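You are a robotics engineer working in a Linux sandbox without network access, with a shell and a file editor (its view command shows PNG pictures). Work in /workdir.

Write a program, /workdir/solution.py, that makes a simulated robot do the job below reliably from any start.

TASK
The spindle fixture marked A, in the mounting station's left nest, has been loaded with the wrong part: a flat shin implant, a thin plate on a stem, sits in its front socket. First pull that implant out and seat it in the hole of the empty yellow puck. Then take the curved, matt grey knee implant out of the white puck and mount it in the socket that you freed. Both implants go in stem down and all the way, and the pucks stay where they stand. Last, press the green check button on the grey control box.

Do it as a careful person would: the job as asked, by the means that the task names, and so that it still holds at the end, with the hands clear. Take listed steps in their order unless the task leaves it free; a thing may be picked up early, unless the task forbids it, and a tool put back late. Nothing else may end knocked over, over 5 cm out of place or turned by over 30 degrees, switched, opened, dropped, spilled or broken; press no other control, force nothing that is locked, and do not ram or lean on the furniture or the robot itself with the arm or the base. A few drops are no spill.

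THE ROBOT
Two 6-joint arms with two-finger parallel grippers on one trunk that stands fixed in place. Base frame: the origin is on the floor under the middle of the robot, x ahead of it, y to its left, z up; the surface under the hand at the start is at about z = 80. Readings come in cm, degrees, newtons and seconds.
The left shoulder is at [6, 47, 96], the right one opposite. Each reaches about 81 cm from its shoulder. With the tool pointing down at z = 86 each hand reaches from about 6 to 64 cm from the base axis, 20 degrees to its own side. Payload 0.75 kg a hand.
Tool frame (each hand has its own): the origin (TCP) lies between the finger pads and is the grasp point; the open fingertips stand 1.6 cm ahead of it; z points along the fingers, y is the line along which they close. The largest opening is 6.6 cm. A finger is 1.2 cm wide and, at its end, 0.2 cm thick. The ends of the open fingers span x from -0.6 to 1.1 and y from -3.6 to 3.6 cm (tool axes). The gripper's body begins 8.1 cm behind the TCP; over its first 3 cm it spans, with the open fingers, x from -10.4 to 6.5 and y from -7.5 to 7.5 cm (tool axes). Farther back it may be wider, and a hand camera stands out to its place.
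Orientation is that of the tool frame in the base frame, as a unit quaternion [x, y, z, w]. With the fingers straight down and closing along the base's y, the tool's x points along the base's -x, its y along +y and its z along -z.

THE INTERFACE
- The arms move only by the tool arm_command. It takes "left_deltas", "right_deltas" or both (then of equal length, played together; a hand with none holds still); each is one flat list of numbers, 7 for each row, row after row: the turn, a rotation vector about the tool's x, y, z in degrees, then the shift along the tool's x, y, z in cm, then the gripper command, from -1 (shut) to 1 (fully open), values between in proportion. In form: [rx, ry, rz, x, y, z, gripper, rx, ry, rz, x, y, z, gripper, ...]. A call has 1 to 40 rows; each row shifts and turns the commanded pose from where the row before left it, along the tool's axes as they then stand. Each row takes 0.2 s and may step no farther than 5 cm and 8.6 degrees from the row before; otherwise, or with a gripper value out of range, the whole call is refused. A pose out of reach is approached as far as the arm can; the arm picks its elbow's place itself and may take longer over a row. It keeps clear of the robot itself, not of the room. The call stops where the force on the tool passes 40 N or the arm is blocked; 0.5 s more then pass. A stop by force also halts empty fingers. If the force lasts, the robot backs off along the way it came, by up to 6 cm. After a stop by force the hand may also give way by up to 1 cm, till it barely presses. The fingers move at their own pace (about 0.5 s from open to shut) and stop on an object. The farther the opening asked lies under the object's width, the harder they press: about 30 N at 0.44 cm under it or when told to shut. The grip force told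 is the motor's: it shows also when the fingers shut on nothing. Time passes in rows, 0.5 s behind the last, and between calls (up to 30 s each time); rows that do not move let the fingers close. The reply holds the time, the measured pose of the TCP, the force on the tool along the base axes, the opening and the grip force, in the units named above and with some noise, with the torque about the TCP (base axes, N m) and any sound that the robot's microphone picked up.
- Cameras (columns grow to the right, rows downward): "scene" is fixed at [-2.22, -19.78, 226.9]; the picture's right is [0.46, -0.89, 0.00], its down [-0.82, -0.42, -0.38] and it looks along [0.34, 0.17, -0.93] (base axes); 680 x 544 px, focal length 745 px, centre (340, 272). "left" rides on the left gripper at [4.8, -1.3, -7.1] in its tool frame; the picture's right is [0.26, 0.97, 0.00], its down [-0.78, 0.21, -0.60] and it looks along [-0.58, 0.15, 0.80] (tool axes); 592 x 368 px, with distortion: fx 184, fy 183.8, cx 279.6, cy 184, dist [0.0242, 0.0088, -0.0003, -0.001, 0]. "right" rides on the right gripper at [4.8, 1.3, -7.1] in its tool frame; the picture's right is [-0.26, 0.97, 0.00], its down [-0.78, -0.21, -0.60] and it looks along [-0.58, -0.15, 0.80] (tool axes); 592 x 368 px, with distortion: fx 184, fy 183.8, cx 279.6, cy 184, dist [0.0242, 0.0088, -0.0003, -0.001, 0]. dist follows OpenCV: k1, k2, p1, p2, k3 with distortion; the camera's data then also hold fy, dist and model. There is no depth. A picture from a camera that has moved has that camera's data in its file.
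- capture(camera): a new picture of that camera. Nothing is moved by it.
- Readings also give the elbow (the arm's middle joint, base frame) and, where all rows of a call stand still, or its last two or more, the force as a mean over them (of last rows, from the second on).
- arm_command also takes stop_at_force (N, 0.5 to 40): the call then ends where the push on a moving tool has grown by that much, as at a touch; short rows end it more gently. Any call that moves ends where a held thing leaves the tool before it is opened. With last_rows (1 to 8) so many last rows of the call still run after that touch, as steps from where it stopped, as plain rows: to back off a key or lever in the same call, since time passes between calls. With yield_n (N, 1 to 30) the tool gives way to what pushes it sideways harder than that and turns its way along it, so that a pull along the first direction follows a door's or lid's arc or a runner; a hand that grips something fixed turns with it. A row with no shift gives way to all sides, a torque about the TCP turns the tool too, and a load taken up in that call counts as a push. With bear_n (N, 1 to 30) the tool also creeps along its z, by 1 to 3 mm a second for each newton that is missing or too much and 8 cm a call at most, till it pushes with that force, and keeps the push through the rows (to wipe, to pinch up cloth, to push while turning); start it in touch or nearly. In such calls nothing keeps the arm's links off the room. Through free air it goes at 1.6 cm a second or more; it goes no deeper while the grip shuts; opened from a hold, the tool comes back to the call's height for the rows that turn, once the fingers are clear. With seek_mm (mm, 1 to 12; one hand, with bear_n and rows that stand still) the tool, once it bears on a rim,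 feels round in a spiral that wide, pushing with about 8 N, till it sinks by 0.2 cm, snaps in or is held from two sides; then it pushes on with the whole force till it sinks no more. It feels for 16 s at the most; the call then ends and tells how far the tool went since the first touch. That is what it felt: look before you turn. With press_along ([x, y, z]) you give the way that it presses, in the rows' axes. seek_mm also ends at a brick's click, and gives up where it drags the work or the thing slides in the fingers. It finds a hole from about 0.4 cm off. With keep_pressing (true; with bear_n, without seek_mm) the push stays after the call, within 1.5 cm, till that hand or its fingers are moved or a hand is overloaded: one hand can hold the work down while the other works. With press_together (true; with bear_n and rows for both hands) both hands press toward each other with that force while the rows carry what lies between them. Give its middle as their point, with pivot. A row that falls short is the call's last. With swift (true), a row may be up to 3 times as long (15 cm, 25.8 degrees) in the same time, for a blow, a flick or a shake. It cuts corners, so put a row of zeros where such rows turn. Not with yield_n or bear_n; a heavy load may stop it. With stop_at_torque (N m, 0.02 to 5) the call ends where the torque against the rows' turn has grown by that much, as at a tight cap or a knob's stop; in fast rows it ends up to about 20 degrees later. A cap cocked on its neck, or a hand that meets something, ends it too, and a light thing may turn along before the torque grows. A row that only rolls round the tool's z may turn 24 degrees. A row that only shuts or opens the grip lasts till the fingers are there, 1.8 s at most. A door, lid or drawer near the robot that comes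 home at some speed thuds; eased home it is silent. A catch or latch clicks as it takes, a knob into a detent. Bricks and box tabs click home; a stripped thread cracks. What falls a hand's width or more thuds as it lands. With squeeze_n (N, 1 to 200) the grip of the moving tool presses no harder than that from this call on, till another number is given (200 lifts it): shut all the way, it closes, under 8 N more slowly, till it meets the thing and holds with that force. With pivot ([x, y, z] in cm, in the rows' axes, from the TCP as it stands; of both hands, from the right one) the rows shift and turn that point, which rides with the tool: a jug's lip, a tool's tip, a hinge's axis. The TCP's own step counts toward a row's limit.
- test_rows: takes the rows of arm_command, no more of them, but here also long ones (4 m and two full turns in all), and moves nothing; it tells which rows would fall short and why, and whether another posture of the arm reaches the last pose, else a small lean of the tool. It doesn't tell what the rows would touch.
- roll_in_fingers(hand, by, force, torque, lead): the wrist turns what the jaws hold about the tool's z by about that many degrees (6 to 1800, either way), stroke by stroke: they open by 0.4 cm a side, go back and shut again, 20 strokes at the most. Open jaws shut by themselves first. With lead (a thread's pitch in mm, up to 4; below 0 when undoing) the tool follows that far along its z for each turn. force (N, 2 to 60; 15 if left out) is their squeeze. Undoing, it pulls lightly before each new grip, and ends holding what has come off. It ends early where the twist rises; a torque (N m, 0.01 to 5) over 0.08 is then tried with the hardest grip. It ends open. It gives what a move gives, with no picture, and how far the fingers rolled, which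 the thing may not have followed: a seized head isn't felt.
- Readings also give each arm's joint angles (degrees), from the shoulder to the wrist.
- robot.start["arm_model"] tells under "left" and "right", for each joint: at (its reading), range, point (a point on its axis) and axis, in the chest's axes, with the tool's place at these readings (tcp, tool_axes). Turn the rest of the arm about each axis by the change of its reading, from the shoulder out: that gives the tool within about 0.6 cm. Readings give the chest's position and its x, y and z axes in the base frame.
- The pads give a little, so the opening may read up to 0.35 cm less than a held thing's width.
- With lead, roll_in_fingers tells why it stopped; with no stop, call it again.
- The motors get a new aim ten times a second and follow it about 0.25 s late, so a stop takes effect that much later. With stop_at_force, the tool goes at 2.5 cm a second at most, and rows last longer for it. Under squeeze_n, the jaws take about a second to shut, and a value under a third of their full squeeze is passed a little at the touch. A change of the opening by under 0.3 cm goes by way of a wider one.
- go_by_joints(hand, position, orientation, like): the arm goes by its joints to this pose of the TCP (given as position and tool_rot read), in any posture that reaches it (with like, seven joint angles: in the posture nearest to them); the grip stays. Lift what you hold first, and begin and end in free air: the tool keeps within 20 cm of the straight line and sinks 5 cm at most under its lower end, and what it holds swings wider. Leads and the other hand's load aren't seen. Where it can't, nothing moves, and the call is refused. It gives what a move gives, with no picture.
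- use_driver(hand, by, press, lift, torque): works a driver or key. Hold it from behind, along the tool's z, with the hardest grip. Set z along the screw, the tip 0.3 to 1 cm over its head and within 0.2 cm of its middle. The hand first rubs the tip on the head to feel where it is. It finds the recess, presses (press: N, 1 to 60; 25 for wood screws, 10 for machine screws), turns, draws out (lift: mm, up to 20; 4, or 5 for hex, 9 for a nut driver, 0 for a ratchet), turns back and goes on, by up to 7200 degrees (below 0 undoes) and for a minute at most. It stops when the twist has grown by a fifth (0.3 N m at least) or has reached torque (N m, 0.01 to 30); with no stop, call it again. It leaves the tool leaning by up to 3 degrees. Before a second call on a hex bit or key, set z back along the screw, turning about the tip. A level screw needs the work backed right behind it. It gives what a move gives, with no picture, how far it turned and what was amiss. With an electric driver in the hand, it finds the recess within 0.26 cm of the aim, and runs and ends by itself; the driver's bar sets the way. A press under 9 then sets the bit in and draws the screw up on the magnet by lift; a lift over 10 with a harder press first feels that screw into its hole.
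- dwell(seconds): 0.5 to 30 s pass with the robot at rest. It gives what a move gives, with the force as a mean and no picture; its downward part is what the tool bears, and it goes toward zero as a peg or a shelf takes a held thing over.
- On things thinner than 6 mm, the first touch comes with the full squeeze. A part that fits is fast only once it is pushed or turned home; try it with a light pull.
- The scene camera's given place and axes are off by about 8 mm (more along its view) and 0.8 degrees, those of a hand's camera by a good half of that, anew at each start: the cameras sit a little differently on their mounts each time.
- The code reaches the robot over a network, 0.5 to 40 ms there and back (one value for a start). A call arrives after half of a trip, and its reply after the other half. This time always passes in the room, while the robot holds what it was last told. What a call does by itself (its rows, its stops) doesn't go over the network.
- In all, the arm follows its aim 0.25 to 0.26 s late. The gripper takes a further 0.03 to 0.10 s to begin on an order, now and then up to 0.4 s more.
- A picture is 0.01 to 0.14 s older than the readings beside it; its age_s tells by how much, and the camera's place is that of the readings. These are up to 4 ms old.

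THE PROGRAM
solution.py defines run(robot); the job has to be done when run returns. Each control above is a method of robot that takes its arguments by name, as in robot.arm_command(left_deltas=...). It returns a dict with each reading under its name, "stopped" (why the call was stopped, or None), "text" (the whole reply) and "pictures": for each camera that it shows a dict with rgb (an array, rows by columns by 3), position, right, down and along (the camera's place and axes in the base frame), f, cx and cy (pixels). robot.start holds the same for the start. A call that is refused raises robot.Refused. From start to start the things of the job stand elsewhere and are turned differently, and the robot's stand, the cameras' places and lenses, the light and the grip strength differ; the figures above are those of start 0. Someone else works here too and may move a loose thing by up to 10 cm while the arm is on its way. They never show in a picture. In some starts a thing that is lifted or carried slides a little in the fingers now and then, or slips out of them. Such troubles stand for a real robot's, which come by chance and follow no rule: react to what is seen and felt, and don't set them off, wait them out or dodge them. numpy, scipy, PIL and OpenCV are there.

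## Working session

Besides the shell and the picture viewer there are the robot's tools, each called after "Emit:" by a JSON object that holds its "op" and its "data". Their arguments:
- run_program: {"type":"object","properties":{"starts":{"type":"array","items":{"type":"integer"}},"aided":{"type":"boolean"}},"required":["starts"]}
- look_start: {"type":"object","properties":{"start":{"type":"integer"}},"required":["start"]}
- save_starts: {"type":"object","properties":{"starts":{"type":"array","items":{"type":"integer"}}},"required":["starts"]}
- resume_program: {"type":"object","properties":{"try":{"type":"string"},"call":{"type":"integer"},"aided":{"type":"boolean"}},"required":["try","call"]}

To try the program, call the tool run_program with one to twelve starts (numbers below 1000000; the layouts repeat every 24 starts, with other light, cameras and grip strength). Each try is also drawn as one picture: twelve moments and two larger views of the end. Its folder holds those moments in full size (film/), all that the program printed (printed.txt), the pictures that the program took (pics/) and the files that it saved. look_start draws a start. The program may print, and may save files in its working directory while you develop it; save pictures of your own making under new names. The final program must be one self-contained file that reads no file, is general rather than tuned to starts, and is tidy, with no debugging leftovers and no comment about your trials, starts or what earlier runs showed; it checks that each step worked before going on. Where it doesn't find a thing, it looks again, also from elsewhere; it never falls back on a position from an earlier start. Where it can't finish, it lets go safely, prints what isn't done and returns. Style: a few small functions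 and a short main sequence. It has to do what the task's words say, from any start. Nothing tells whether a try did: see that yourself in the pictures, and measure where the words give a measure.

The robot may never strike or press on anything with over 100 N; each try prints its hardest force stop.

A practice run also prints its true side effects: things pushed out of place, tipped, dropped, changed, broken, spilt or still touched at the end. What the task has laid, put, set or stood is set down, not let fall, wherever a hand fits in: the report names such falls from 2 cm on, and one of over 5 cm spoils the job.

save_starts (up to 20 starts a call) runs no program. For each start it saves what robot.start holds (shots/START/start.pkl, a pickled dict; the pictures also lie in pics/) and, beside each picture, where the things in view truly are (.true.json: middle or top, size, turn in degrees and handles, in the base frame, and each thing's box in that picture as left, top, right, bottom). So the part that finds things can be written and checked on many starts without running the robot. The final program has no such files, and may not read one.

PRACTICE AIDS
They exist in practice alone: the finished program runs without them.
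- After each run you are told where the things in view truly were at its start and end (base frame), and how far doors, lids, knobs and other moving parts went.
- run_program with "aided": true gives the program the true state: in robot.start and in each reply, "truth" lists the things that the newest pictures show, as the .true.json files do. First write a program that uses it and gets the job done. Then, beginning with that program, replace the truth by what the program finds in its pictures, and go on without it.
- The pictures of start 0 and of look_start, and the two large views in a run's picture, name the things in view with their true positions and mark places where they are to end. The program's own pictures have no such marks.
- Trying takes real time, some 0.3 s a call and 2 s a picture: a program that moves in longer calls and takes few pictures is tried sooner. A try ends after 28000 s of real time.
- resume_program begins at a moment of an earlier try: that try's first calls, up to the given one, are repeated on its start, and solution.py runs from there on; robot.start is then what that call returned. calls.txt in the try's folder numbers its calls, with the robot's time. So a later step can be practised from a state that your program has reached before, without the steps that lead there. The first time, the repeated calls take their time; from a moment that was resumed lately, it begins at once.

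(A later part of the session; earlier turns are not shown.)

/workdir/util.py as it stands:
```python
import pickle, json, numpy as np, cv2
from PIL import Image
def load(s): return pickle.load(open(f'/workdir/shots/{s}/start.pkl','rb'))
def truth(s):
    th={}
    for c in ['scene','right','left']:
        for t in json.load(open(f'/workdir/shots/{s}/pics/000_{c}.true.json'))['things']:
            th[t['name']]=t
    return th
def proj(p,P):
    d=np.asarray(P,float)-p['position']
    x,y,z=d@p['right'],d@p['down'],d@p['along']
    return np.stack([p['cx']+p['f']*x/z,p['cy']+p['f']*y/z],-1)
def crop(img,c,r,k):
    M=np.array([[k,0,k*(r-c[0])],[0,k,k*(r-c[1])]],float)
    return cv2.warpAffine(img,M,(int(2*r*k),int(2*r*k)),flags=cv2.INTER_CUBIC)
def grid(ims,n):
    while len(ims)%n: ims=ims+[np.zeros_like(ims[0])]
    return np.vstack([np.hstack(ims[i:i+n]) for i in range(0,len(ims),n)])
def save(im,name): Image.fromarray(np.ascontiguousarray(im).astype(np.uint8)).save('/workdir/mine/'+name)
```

View /workdir/mine/a.png

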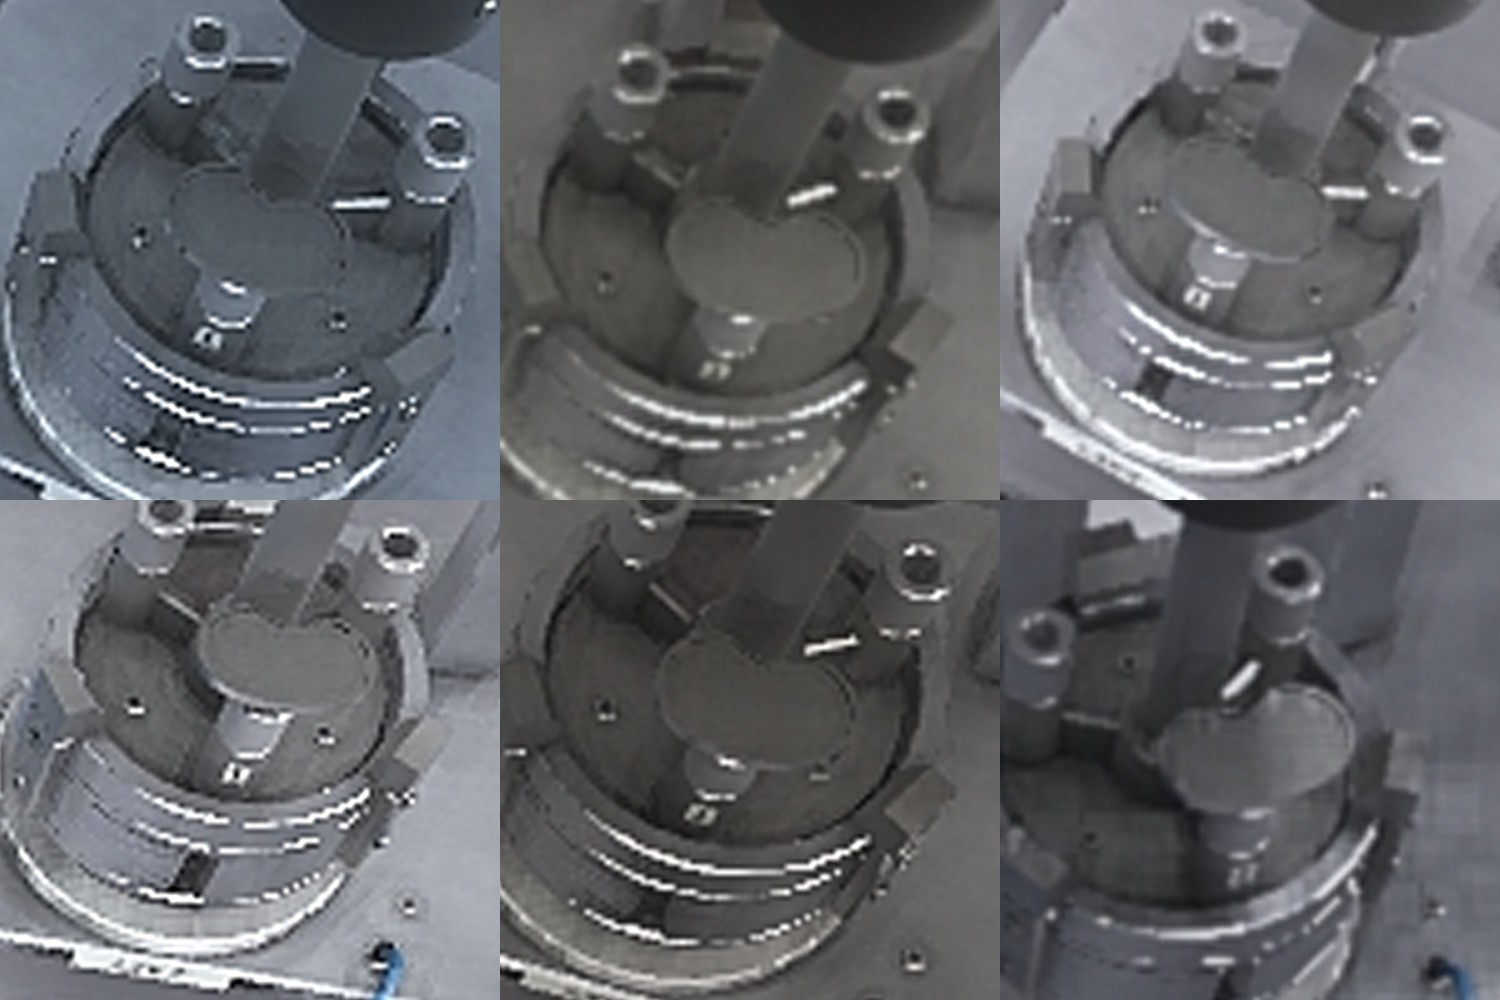

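View /workdir/mine/b.png

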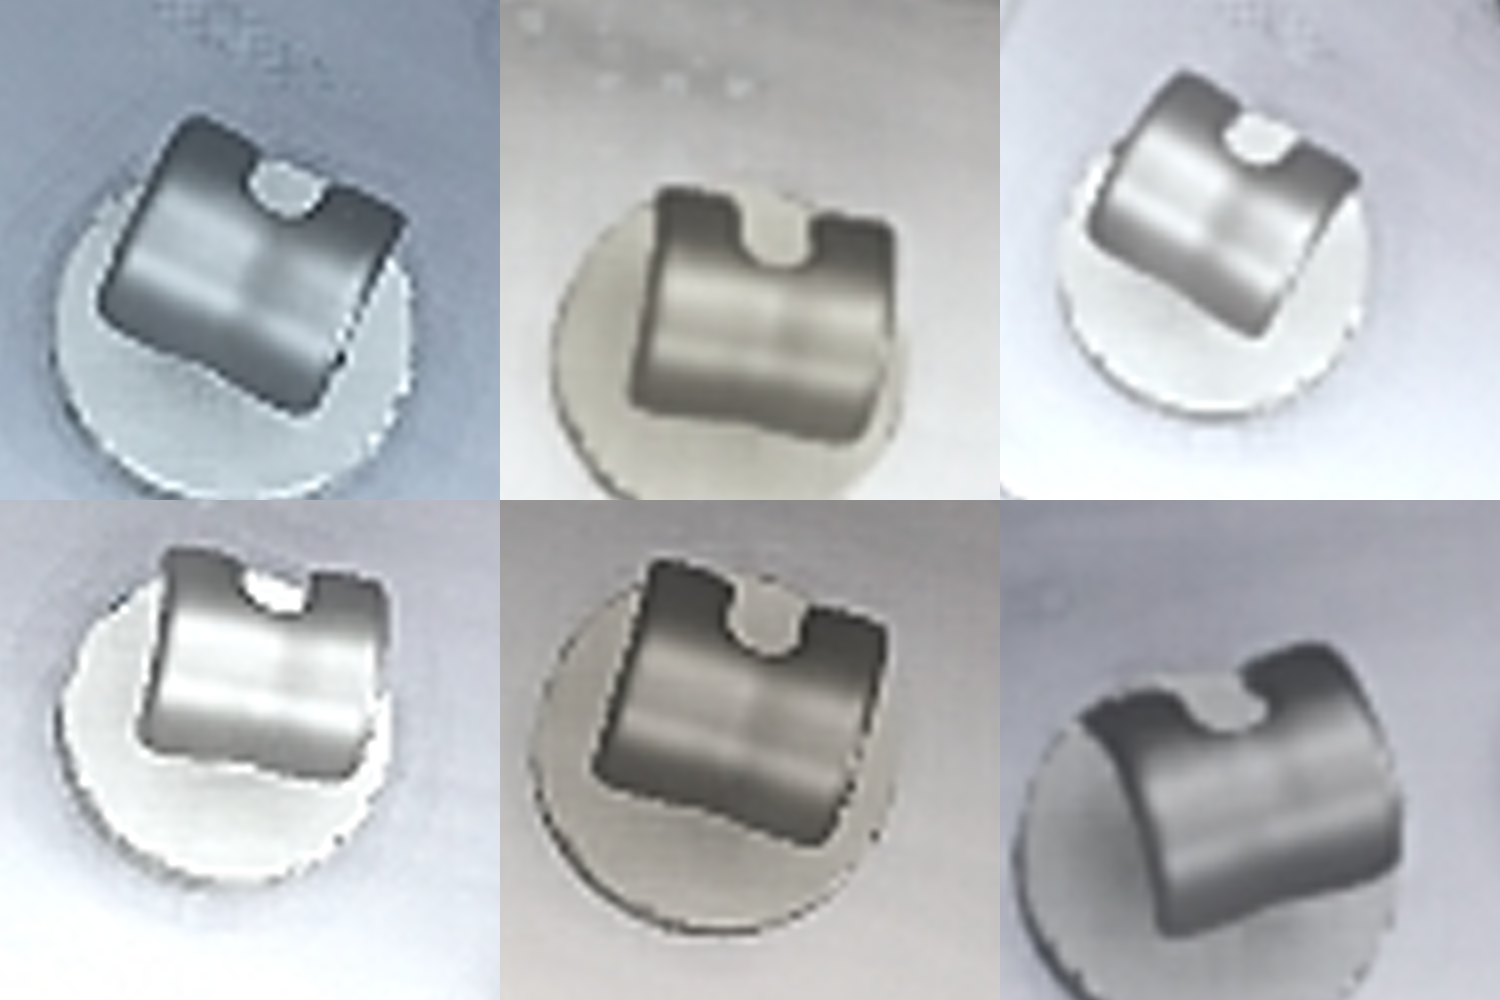

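```bash
cd /workdir; cat > devlib.py <<'E'
import numpy as np, cv2, pickle, time
from scipy.spatial.transform import Rotation as Rot

def tool_axes(yaw, pitch, roll=0.0):
    """Tool frame pointing along yaw, pitched down by pitch, camera underneath."""
    base = np.array([[0, 0, 1], [0, 1, 0], [-1, 0, 0]], float)
    return Rot.from_euler('ZYX', [yaw, pitch, roll], degrees=True).as_matrix() @ base

class Arm:
    def __init__(s, robot, side):
        s.robot, s.side, s.last = robot, side, robot.start
        s.p, s.R = s.read()
        s.grip = 1.0
        s.log = []
    def read(s):
        return np.array(s.last[s.side + '_position'], float), Rot.from_quat(s.last[s.side + '_tool_rot']).as_matrix()
    def rows(s, p, R, step=3.0, turn=6.0, grip=None):
        rv = Rot.from_matrix(s.R.T @ R).as_rotvec()
        n = int(max(1, np.ceil(np.linalg.norm(p - s.p) / step), np.ceil(np.degrees(np.linalg.norm(rv)) / turn)))
        out, Rk = [], s.R
        for k in range(n):
            out += [*np.degrees(rv / n), *(Rk.T @ (p - s.p) / n), s.grip if grip is None else grip]
            Rk = Rk @ Rot.from_rotvec(rv / n).as_matrix()
        return [float(v) for v in out]
    def move(s, p, R=None, step=3.0, turn=6.0, grip=None, still=0, **kw):
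        p = np.array(p, float); R = s.R if R is None else R
        if grip is not None: s.grip = grip
        rows = s.rows(p, R, step, turn) + [0, 0, 0, 0, 0, 0, s.grip] * still
        for i in range(0, len(rows), 280):
            s.last = s.robot.arm_command(**{s.side + '_deltas': rows[i:i + 280]}, **kw)
            if s.last['stopped']: break
        s.p, s.R = p, R
        s.show()
        return s.last
    def show(s, tag=''):
        p, R = s.read(); l = s.last
        print(tag, 't', l['t'], 'cmd', s.p.round(2), 'err', (p - s.p).round(2), np.degrees(Rot.from_matrix(R @ s.R.T).as_rotvec()).round(1), 'F', l[s.side + '_force'], 'gap', l[s.side + '_finger_gap'], l[s.side + '_grip_force'], 'q', l[s.side + '_joint angles'], l['stopped'] or '')
    def shot(s, tag='', cam=None):
        r = s.robot.capture(camera=cam or s.side)
        s.log.append(dict(tag=tag, pic=r['pictures'][cam or s.side], r={k: v for k, v in r.items() if k != 'pictures'}, last={k: v for k, v in s.last.items() if k != 'pictures'}))
        return r['pictures'][cam or s.side]
    def dump(s):
        pickle.dump(s.log, open('log.pkl', 'wb'))
E
cat > exp.py <<'E'
def run(robot):
    np.set_printoptions(suppress=True, linewidth=200)
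    a = Arm(robot, 'right')
    a.p = np.array([30, -47, 116.]); a.R = tool_axes(0, 90)
    r = a.move([40, -40, 116], tool_axes(0, 70)); print(r['text'], r.keys(), r['pictures'].keys())
    a.move([50, -25, 112], tool_axes(5, 30))
    a.shot('far')
    print(robot.capture(camera='right')['text'])
    a.move([60, -20, 108], tool_axes(5, 25))
    a.shot('mid')
    a.move([64, -19.5, 107], tool_axes(5, 20))
    a.shot('near')
    a.move([64, -21.5, 107], tool_axes(30, 20))
    a.shot('near30')
    a.move([64, -20, 110], tool_axes(15, 28))
    a.shot('nearhigh')
    a.move([50, -25, 112], tool_axes(5, 30))
    a.move([36, -13, 98], tool_axes(5, 30))
    a.shot('kneefar')
    a.move([37, -11.5, 88], tool_axes(5, 25))
    a.shot('knee')
    a.move([38, -17, 88], tool_axes(45, 25))
    a.shot('knee45')
    a.move([42, -18, 89], tool_axes(75, 30))
    a.shot('knee75')
    a.move([38, -25, 100], tool_axes(30, 30))
    a.move([38, -37, 89], tool_axes(15, 25))
    a.shot('puck')
    a.shot('scene', 'scene')
    a.dump()
E
cat devlib.py exp.py > solution.py
```

```text
(no output)
```

Emit:
{"op": "run_program", "data": {"starts": [0], "aided": true}}

```text
start 0: the program ran to its end; ended at 22 s after 25 calls; force stops 0; side effects: none; picture: runs/004_start0/film.png
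truly, at the start (base frame, cm): flat shin implant middle [69.4, -19.0, 105.6], turned -90.0 degrees; yellow puck socket top [42.9, -35.6, 82.0], turned 23.0 degrees; matt knee implant middle [44.0, -11.0, 85.9], turned -90.0 degrees; fixture A socket 1 top [69.5, -19.0, 103.0], turned -90.0 degrees; check button middle [61.7, 35.0, 86.8], slid to -0.0 (shut 0.0, open 0.5); carrier puck middle [42.9, -35.6, 82.3], turned 23.0 degrees; emergency stop button middle [62.7, 52.8, 88.7], slid to 0.0 (shut 0.0, open 0.9); nest selector switch middle [62.0, 46.5, 87.1], turned to -40.0 degrees (shut -40.0, open 40.0); turn button middle [61.7, 40.5, 86.8], slid to -0.0 (shut 0.0, open 0.5)
truly, at the end (base frame, cm): flat shin implant middle [69.4, -19.0, 105.6], turned -90.0 degrees; yellow puck socket top [42.9, -35.6, 82.0], turned 23.0 degrees; matt knee implant middle [44.0, -11.0, 85.9], turned -90.0 degrees; fixture A socket 1 top [69.5, -19.0, 103.0], turned -90.0 degrees; check button middle [61.7, 35.0, 86.8], slid to -0.0 (shut 0.0, open 0.5); carrier puck middle [42.9, -35.6, 82.3], turned 23.0 degrees; carrier puck middle [44.0, -11.0, 82.3], turned -90.0 degrees; middle table drawer middle [47.0, -24.3, 66.5], slid to 0.0 (shut 0.0, open 38.0); catch tray middle [60.5, -20.0, 80.7], turned -90.0 degrees; catch tray middle [60.5, -52.0, 80.7], turned -90.0 degrees; main switch middle [28.2, -42.2, 47.2], turned to 90.0 degrees (shut 0.0, open 90.0); emergency stop button middle [62.7, 52.8, 88.7], slid to 0.0 (shut 0.0, open 0.9); nest selector switch middle [62.0, 46.5, 87.1], turned to -40.0 degrees (shut -40.0, open 40.0); turn button middle [61.7, 40.5, 86.8], slid to -0.0 (shut 0.0, open 0.5)
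truly, parts that move: check button slides from 0 (shut) to 5 (open) mm: -0 at the start, -0 to -0 on the way, -0 at the end; emergency stop button slides from 0 (shut) to 9 (open) mm: 0 at the start, 0 to 0 on the way, 0 at the end; nest selector switch turns from -40 (shut) to 40 (open) degrees: -40 at the start, -40 to -40 on the way, -40 at the end; turn button slides from 0 (shut) to 5 (open) mm: -0 at the start, -0 to -0 on the way, -0 at the end; right turning nest turns from 0 (shut) to 360 (open) degrees: 0 at the start, 0 to 0 on the way, 0 at the end; left turning nest turns from 0 (shut) to 360 (open) degrees: -0 at the start, -0 to -0 on the way, -0 at the end; middle table drawer slides from 0 (shut) to 380 (open) mm: 0 at the start, 0 to 0 on the way, 0 at the end; left table drawer slides from 0 (shut) to 380 (open) mm: 0 at the start, 0 to 0 on the way, 0 at the end
12.8, 0.0, 87.6, -4.9, 86.7, 13.3]
right_elbow: [5.07, -47.14, 126.41]
right joints allow a turn about the tool's z of: [160.0, -180.0]
chest position: [0.01, 0.01, 95.99]
chest axes: [[1.0, 0.0, 0.0], [0.0, 1.0, 0.0], [0.0, 0.0, 1.0]] dict_keys(['stopped', 'text', 't', 'left_position', 'left_tool_rot', 'left_force', 'left_torque', 'left_finger_gap', 'left_grip_force', 'left_joint angles', 'left_elbow', 'right_position', 'right_tool_rot', 'right_force', 'right_torque', 'right_finger_gap', 'right_grip_force', 'right_joint angles', 'right_elbow', "right joints allow a turn about the tool's z of", 'chest position', 'chest axes', 'truth', 'pictures']) dict_keys([])
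 t 3.5 cmd [ 50. -25. 112.] err [-0.11 -0.09  0.42] [ 0.3  0.4 -0.5] F [0.7, -0.1, 5.9] gap 6.59 0.0 q [37.5, -3.9, 0.0, 101.3, -48.9, 38.3, 60.2] 
taken
 t 5.2 cmd [ 60. -20. 108.] err [-0.53  0.01 -0.8 ] [-0.7  0.9  0.3] F [-14.2, -10.3, -1.9] gap 6.59 0.0 q [35.6, 17.2, 0.0, 86.2, -61.6, 31.3, 71.5] 
 t 6.2 cmd [ 64.  -19.5 107. ] err [-0.56  0.08 -0.95] [-0.6  0.8  0.4] F [-14.3, -9.6, -0.2] gap 6.59 0.1 q [33.7, 24.2, 0.0, 80.8, -73.3, 27.7, 81.7] 
 t 8.1 cmd [ 64.  -21.5 107. ] err [ 0.07  1.01 -2.9 ] [-1.9  1.9 -5.7] F [17.0, 9.5, -3.0] gap 6.59 0.1 q [24.8, 22.5, 0.0, 86.2, -11.3, 4.0, 10.7] 
 t 9.4 cmd [ 64. -20. 110.] err [ 0.    0.46 -0.74] [-0.3  0.6 -5.5] F [-16.1, -11.6, -3.8] gap 6.59 0.1 q [31.1, 24.0, 0.0, 70.1, -37.3, 32.1, 43.4] 
 t 11.0 cmd [ 50. -25. 112.] err [ 0.16  2.46 -1.66] [-1.3  1.3 -5.7] F [13.2, 10.7, 1.7] gap 6.59 0.1 q [42.6, 2.4, 0.0, 97.2, -55.4, 46.2, 70.3] 
 t 13.1 cmd [ 36. -13.  98.] err [ 0.94  2.93 -0.43] [-0.8  0.2 -6. ] F [-4.1, -13.5, 0.8] gap 6.59 0.1 q [69.9, 16.3, 0.0, 104.9, -70.7, 60.1, 109.9] 
 t 14.5 cmd [ 37.  -11.5  88. ] err [ 1.15  2.88 -0.28] [-0.8  0.4 -5.7] F [-4.9, -12.8, 3.8] gap 6.59 0.0 q [69.9, 31.8, 0.0, 105.5, -84.9, 58.9, 130.5] 
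 t 16.5 cmd [ 38. -17.  88.] err [ 0.43  3.01 -1.3 ] [-1.2  0.8 -6.2] F [6.3, 9.6, -13.1] gap 6.59 0.0 q [49.8, 18.8, 0.0, 134.9, -163.8, 38.0, 171.7] 
 t 17.5 cmd [ 42. -18.  89.] err [-3.36  3.59 -2.57] [ -0.   -3.6 -30.2] F [-2.9, 0.5, -12.3] gap 6.59 0.1 q [46.1, 18.1, 0.0, 135.0, -175.4, 35.0, 174.1] 
 t 19.7 cmd [ 38. -25. 100.] err [-6.59  6.41 -2.71] [  0.6  -3.8 -30.6] F [1.0, 1.0, -10.3] gap 6.59 0.0 q [75.3, 1.9, 0.0, 128.9, -77.3, 63.1, 124.0] 
 t 21.4 cmd [ 38. -37.  89.] err [-11.99   9.    -1.74] [  3.2  -3.5 -31. ] F [1.6, 4.5, 4.8] gap 6.59 0.0 q [85.1, 16.7, 0.0, 144.9, -73.9, 72.6, 164.4]
```

```bash
cd /workdir; ls runs/004_start0 runs/004_start0/pics; head -30 runs/004_start0/printed.txt; cat runs/004_start0/calls.txt | head; python3 -c "
from util import *
L=pickle.load(open('runs/004_start0/log.pkl','rb'))
print([l['tag'] for l in L])
save(grid([cv2.resize(l['pic']['rgb'],None,fx=1.6,fy=1.6,interpolation=cv2.INTER_CUBIC) for l in L[1:5]],2),'a.png')
save(grid([cv2.resize(l['pic']['rgb'],None,fx=1.6,fy=1.6,interpolation=cv2.INTER_CUBIC) for l in L[5:9]],2),'b.png')
"
```

```text
runs/004_start0:
calls.txt
film
film.png
log.pkl
pics
printed.txt
solution.py

runs/004_start0/pics:
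000_left.json
000_left.png
000_right.json
000_right.png
000_scene.json
000_scene.png
003_right.json
003_right.png
004_right.json
004_right.png
007_right.json
007_right.png
009_right.json
009_right.png
011_right.json
011_right.png
013_right.json
013_right.png
017_right.json
017_right.png
019_right.json
019_right.png
022_right.json
022_right.png
024_right.json
024_right.png
027_right.json
027_right.png
028_scene.json
028_scene.png
 t 1.6 cmd [ 40. -40. 116.] err [-0.21 -0.1  -0.43] [-0.4  0.9  0.4] F [-11.0, -3.4, -10.7] gap 6.59 0.1 q [14.3, -12.8, 0.0, 87.6, -4.9, 86.7, 13.3] 
t: 1.6
left_position: [30.07, 47.0, 115.78]
left_tool_rot: [0.001, 1.0, -0.001, -0.003]
left_force: [1.1, -0.5, 1.1]
left_torque: [0.12, -0.01, 0.03]
left_finger_gap: 6.6
left_grip_force: 0.1
left_joint angles: [-0.1, -19.2, 0.0, 90.8, 0.1, 108.8, -0.2]
left_elbow: [1.82, 46.88, 126.31]
right_position: [39.79, -40.1, 115.57]
right_tool_rot: [-0.004, 0.986, -0.003, 0.166]
right_force: [-11.0, -3.4, -10.7]
right_torque: [-0.02, 0.27, 0.01]
right_finger_gap: 6.59
right_grip_force: 0.1
right_joint angles: [14.3, -12.8, 0.0, 87.6, -4.9, 86.7, 13.3]
right_elbow: [5.07, -47.14, 126.41]
right joints allow a turn about the tool's z of: [160.0, -180.0]
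chest position: [0.01, 0.01, 95.99]
chest axes: [[1.0, 0.0, 0.0], [0.0, 1.0, 0.0], [0.0, 0.0, 1.0]] dict_keys(['stopped', 'text', 't', 'left_position', 'left_tool_rot', 'left_force', 'left_torque', 'left_finger_gap', 'left_grip_force', 'left_joint angles', 'left_elbow', 'right_position', 'right_tool_rot', 'right_force', 'right_torque', 'right_finger_gap', 'right_grip_force', 'right_joint angles', 'right_elbow', "right joints allow a turn about the tool's z of", 'chest position', 'chest axes', 'truth', 'pictures']) dict_keys([])
 t 3.5 cmd [ 50. -25. 112.] err [-0.11 -0.09  0.42] [ 0.3  0.4 -0.5] F [0.7, -0.1, 5.9] gap 6.59 0.0 q [37.5, -3.9, 0.0, 101.3, -48.9, 38.3, 60.2] 
taken
 t 5.2 cmd [ 60. -20. 108.] err [-0.53  0.01 -0.8 ] [-0.7  0.9  0.3] F [-14.2, -10.3, -1.9] gap 6.59 0.0 q [35.6, 17.2, 0.0, 86.2, -61.6, 31.3, 71.5] 
 t 6.2 cmd [ 64.  -19.5 107. ] err [-0.56  0.08 -0.95] [-0.6  0.8  0.4] F [-14.3, -9.6, -0.2] gap 6.59 0.1 q [33.7, 24.2, 0.0, 80.8, -73.3, 27.7, 81.7] 
 t 8.1 cmd [ 64.  -21.5 107. ] err [ 0.07  1.01 -2.9 ] [-1.9  1.9 -5.7] F [17.0, 9.5, -3.0] gap 6.59 0.1 q [24.8, 22.5, 0.0, 86.2, -11.3, 4.0, 10.7] 
 t 9.4 cmd [ 64. -20. 110.] err [ 0.    0.46 -0.74] [-0.3  0.6 -5.5] F [-16.1, -11.6, -3.8] gap 6.59 0.1 q [31.1, 24.0, 0.0, 70.1, -37.3, 32.1, 43.4] 
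 t 11.0 cmd [ 50. -25. 112.] err [ 0.16  2.46 -1.66] [-1.3  1.3 -5.7] F [13.2, 10.7, 1.7] gap 6.59 0.1 q [42.6, 2.4, 0.0, 97.2, -55.4, 46.2, 70.3] 
 t 13.1 cmd [ 36. -13.  98.] err [ 0.94  2.93 -0.43] [-0.8  0.2 -6. ] F [-4.1, -13.5, 0.8] gap 6.59 0.1 q [69.9, 16.3, 0.0, 104.9, -70.7, 60.1, 109.9] 
 t 14.5 cmd [ 37.  -11.5  88. ] err [ 1.15  2.88 -0.28] [-0.8  0.4 -5.7] F [-4.9, -12.8, 3.8] gap 6.59 0.0 q [69.9, 31.8, 0.0, 105.5, -84.9, 58.9, 130.5] 
1 1.6 s arm_command
2 3.5 s arm_command
3 3.5 s capture
4 3.6 s capture
5 5.2 s arm_command
6 5.2 s capture
7 6.2 s arm_command
8 6.3 s capture
9 8.1 s arm_command
10 8.1 s capture
['far', 'mid', 'near', 'near30', 'nearhigh', 'kneefar', 'knee', 'knee45', 'knee75', 'puck', 'scene']
```

View /workdir/mine/a.png

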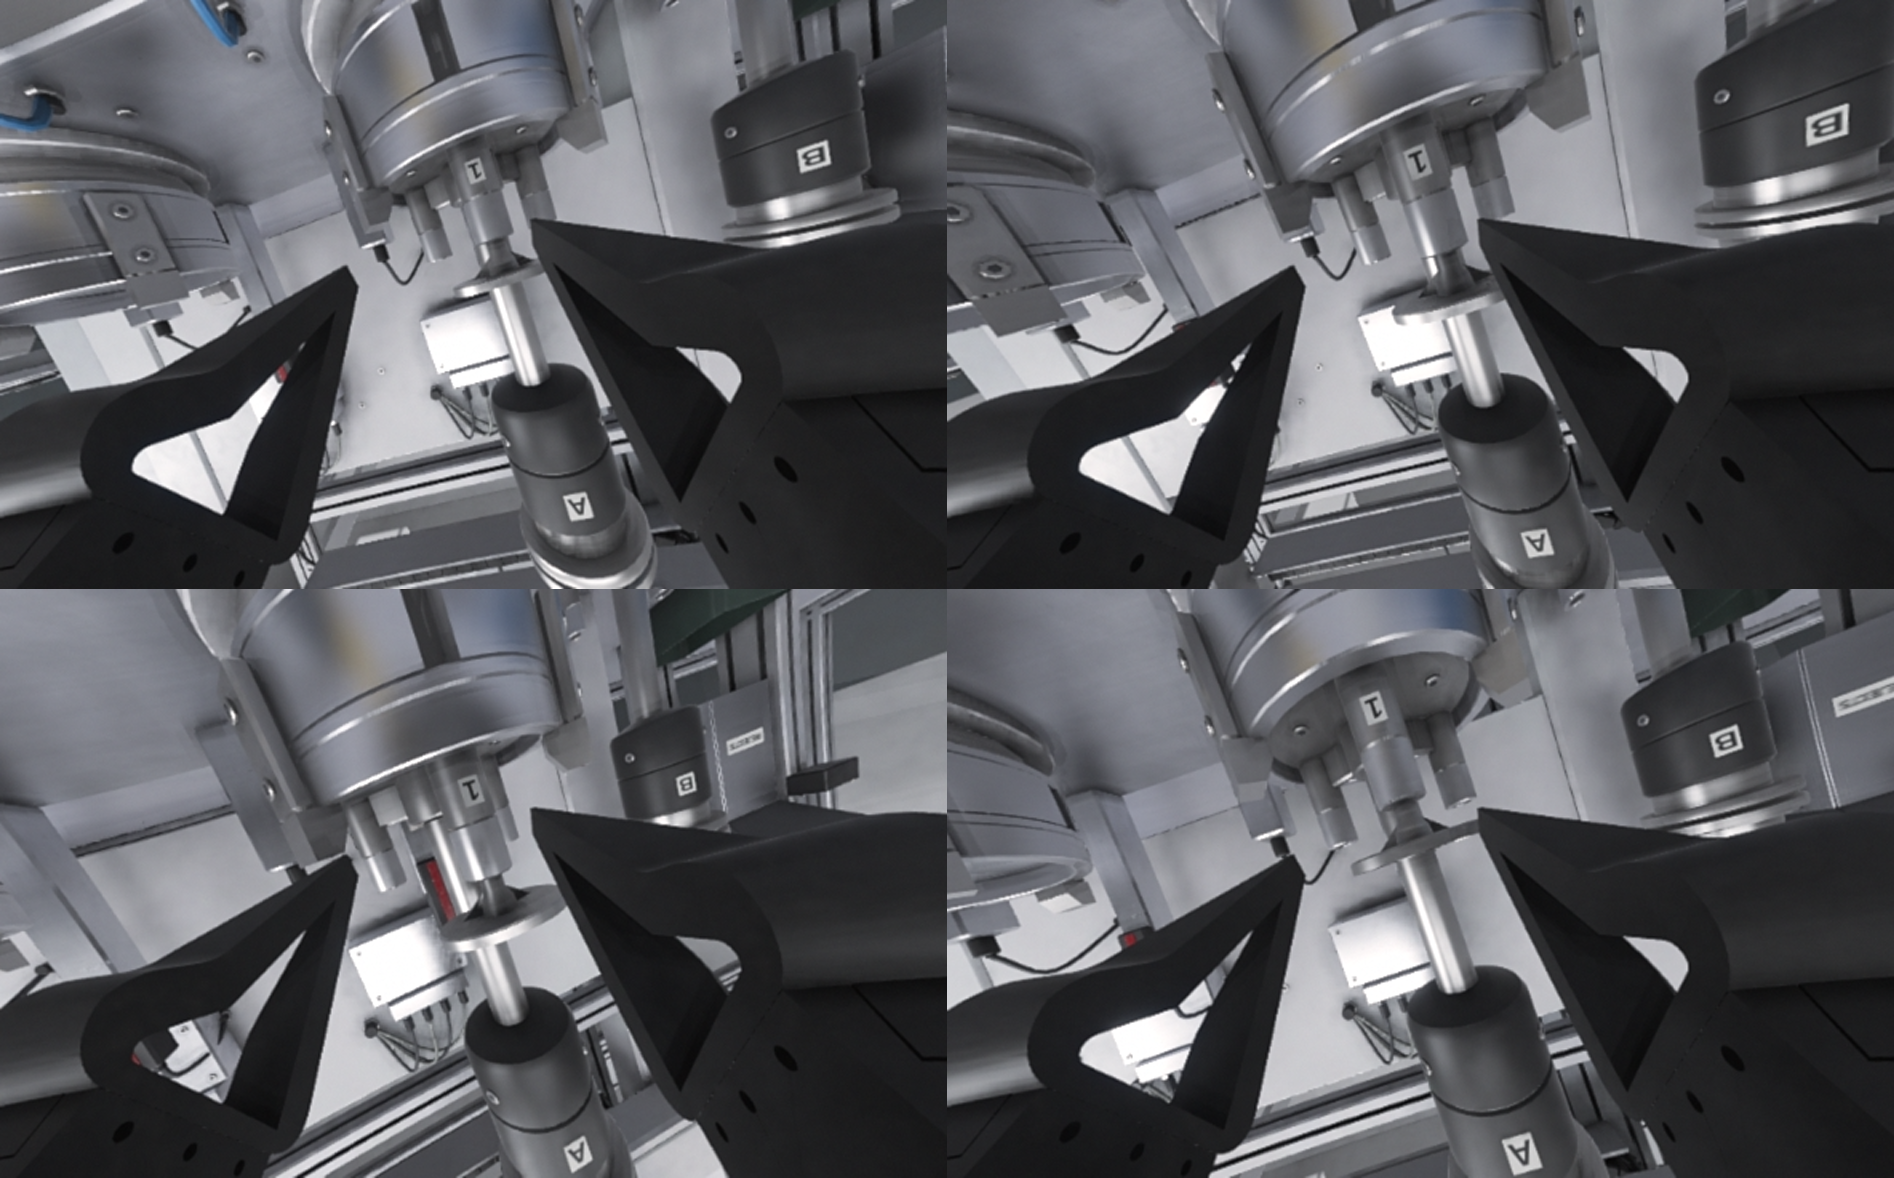

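View /workdir/mine/b.png

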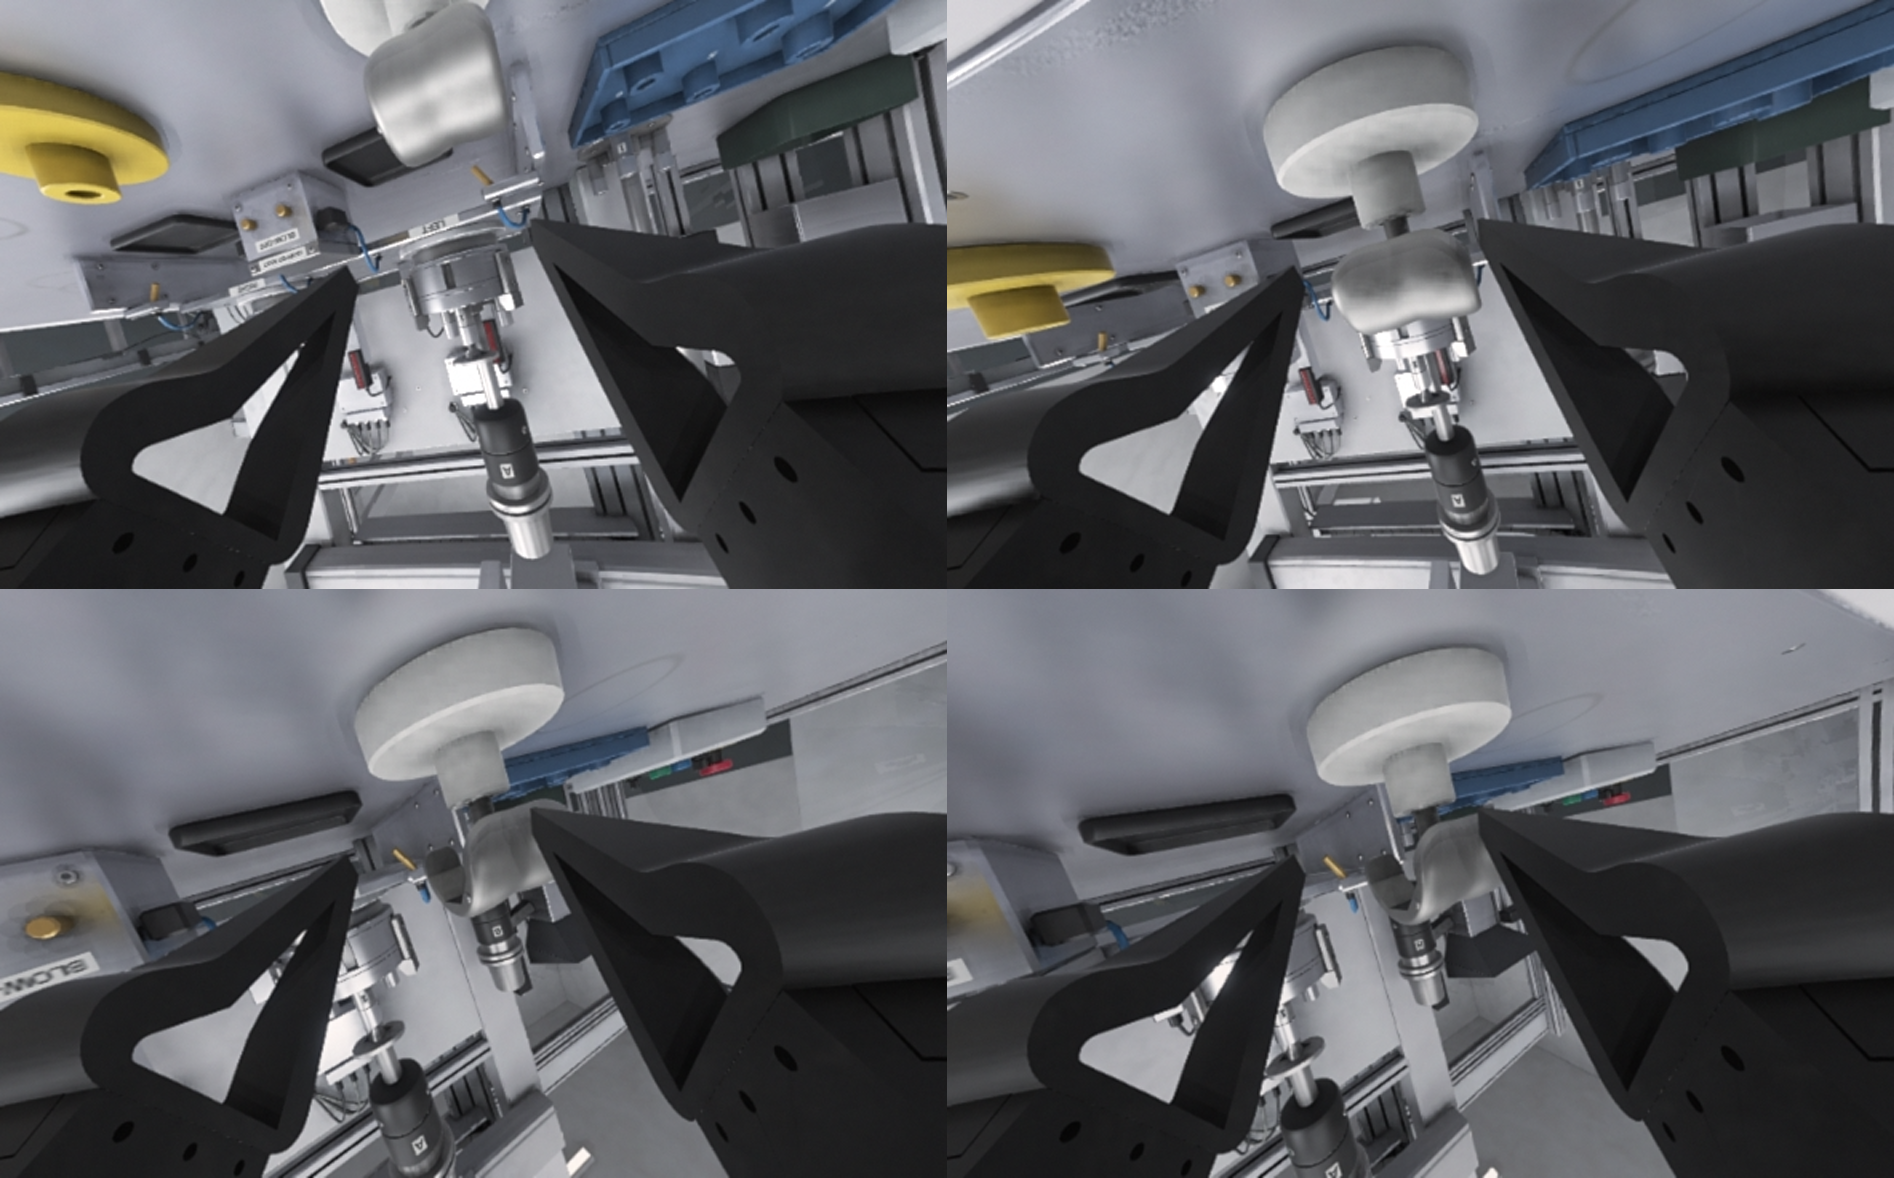

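```bash
cd /workdir; cat >> util.py <<'E'
def projd(p,P):
    d=np.asarray(P,float)-p['position']
    x,y,z=d@p['right'],d@p['down'],d@p['along']
    x=x/z;y=y/z
    if 'dist' in p:
        k1,k2,p1,p2,k3=p['dist']; r2=x*x+y*y; g=1+k1*r2+k2*r2*r2+k3*r2**3
        x,y=x*g+2*p1*x*y+p2*(r2+2*x*x), y*g+p1*(r2+2*y*y)+2*p2*x*y
    return np.stack([p['cx']+p['f']*x,p['cy']+p.get('fy',p['f'])*y],-1)
def upright(p,C,w=6,h=6,k=50,ticks=True):
    """vertical plane through C facing the camera"""
    C=np.array(C,float); d=C-p['position']; d[2]=0; d/=np.linalg.norm(d)
    r=np.cross(d,[0,0,1])
    u,v=np.meshgrid(np.arange(-w*k,w*k)/k,-np.arange(-h*k,h*k)/k)
    P=C+u[...,None]*r+v[...,None]*np.array([0,0,1.])
    m=projd(p,P).astype(np.float32)
    im=cv2.remap(p['rgb'],m[...,0],m[...,1],cv2.INTER_CUBIC)
    if ticks:
        for i in range(-int(w),int(w)+1):
            for j in range(-int(h),int(h)+1):
                cv2.circle(im,(int((w+i)*k),int((h+j)*k)),2 if (i or j) else 4,(255,0,0),-1)
    return im
E
python3 -c "
from util import *
L=pickle.load(open('runs/004_start0/log.pkl','rb'))
save(grid([upright(l['pic'],[69.5,-19,105],5,6,45) for l in L[1:5]]+[upright(l['pic'],[44,-11,85],5,6,45) for l in L[6:9]]+[upright(L[6]['pic'],[42.9,-35.6,85],5,6,45)],4),'a.png')
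for l in L: print(l['tag'],l['pic']['position'],l['r'].get('right_position'),l['r'].keys() if l['tag']=='far' else '')
"
```

```text
far [ 41.23 -24.42 111.83] None dict_keys(['stopped', 'text', 'taken', 'truth'])
mid [ 50.88 -19.46 105.95] None 
near [ 54.98 -18.87 104.09] None 
near30 [ 55.84 -22.75 102.41] None 
nearhigh [ 55.32 -19.64 108.51] None 
kneefar [28.35 -8.58 96.93] None 
knee [29.66 -7.23 86.39] None 
knee45 [ 30.95 -18.29  85.55] None 
knee75 [ 31.67 -19.46  85.49] None 
puck [ 18.27 -24.35  85.44] None 
scene [ -2.22 -19.78 226.9 ] None 
```

View /workdir/mine/a.png

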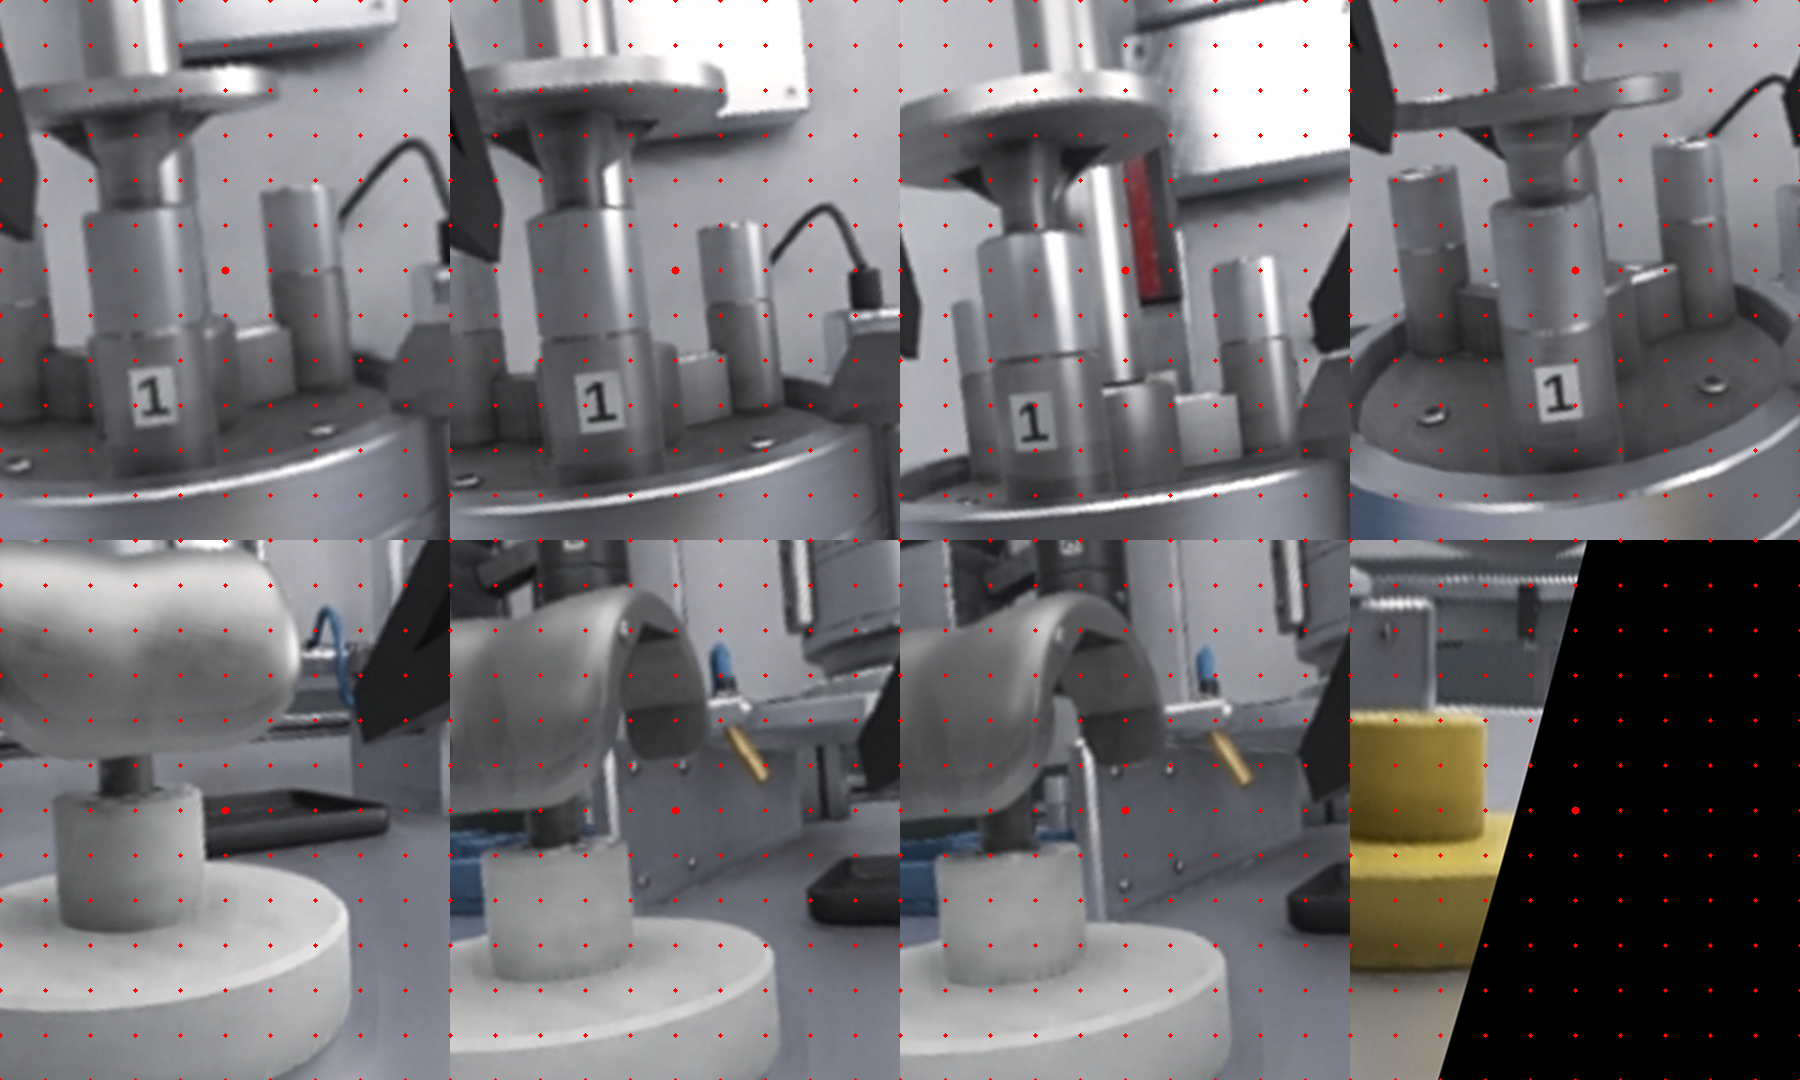

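```bash
cd /workdir; cat > exp.py <<'E'
def run(robot):
    np.set_printoptions(suppress=True, linewidth=200)
    a = Arm(robot, 'right')
    a.p = np.array([30, -47, 116.]); a.R = tool_axes(0, 90)
    a.move([50, -25, 112], tool_axes(0, 30))
    a.move([62, -19, 107], tool_axes(0, 15))
    for d in ([0,0,.3],[0,0,-.3],[0,.3,0],[0,-.3,0],[.3,0,0],[-.3,0,0]):
        print(d)
        for i in range(6):
            p0=a.read()[0]
            a.last = robot.arm_command(right_deltas=a.rows(a.p+d,a.R)); a.p=a.p+d
            p,R=a.read()
            print('  moved',(p-p0).round(2),'err',(p-a.p).round(2),np.degrees(Rot.from_matrix(R @ a.R.T).as_rotvec()).round(1),a.last['right_force'],a.last['right_joint angles'])
        a.shot(str(d))
    r=robot.dwell(seconds=3); a.last=r; a.show('dwell')
    for g in (0.5,0,-0.6,-1):
        a.move(a.p,grip=g,still=3); a.shot('g%s'%g)
    a.move(a.p,grip=1,still=3)
    a.move([50, -25, 112], tool_axes(0, 30))
    print(robot.test_rows(right_deltas=a.rows(np.array([34.4,-26.9,85.6]),tool_axes(0,12))))
    for P in ([34.4,-26.9,85.6],[41.9,-43.6,85.6],[36,-44,85.6],[48.8,-37.8,85.6],[35,-22,85.6],[44,-6,88],[74.5,-24,110],[69.5,-14,110]):
      for yaw in (-15,0,15,30):
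        print(P,yaw,robot.test_rows(right_deltas=a.rows(np.array(P),tool_axes(yaw,12)))['text'].replace('\n',' ')[:230])
    a.dump()
E
cat devlib.py exp.py > solution.py
```

```text
(no output)
```

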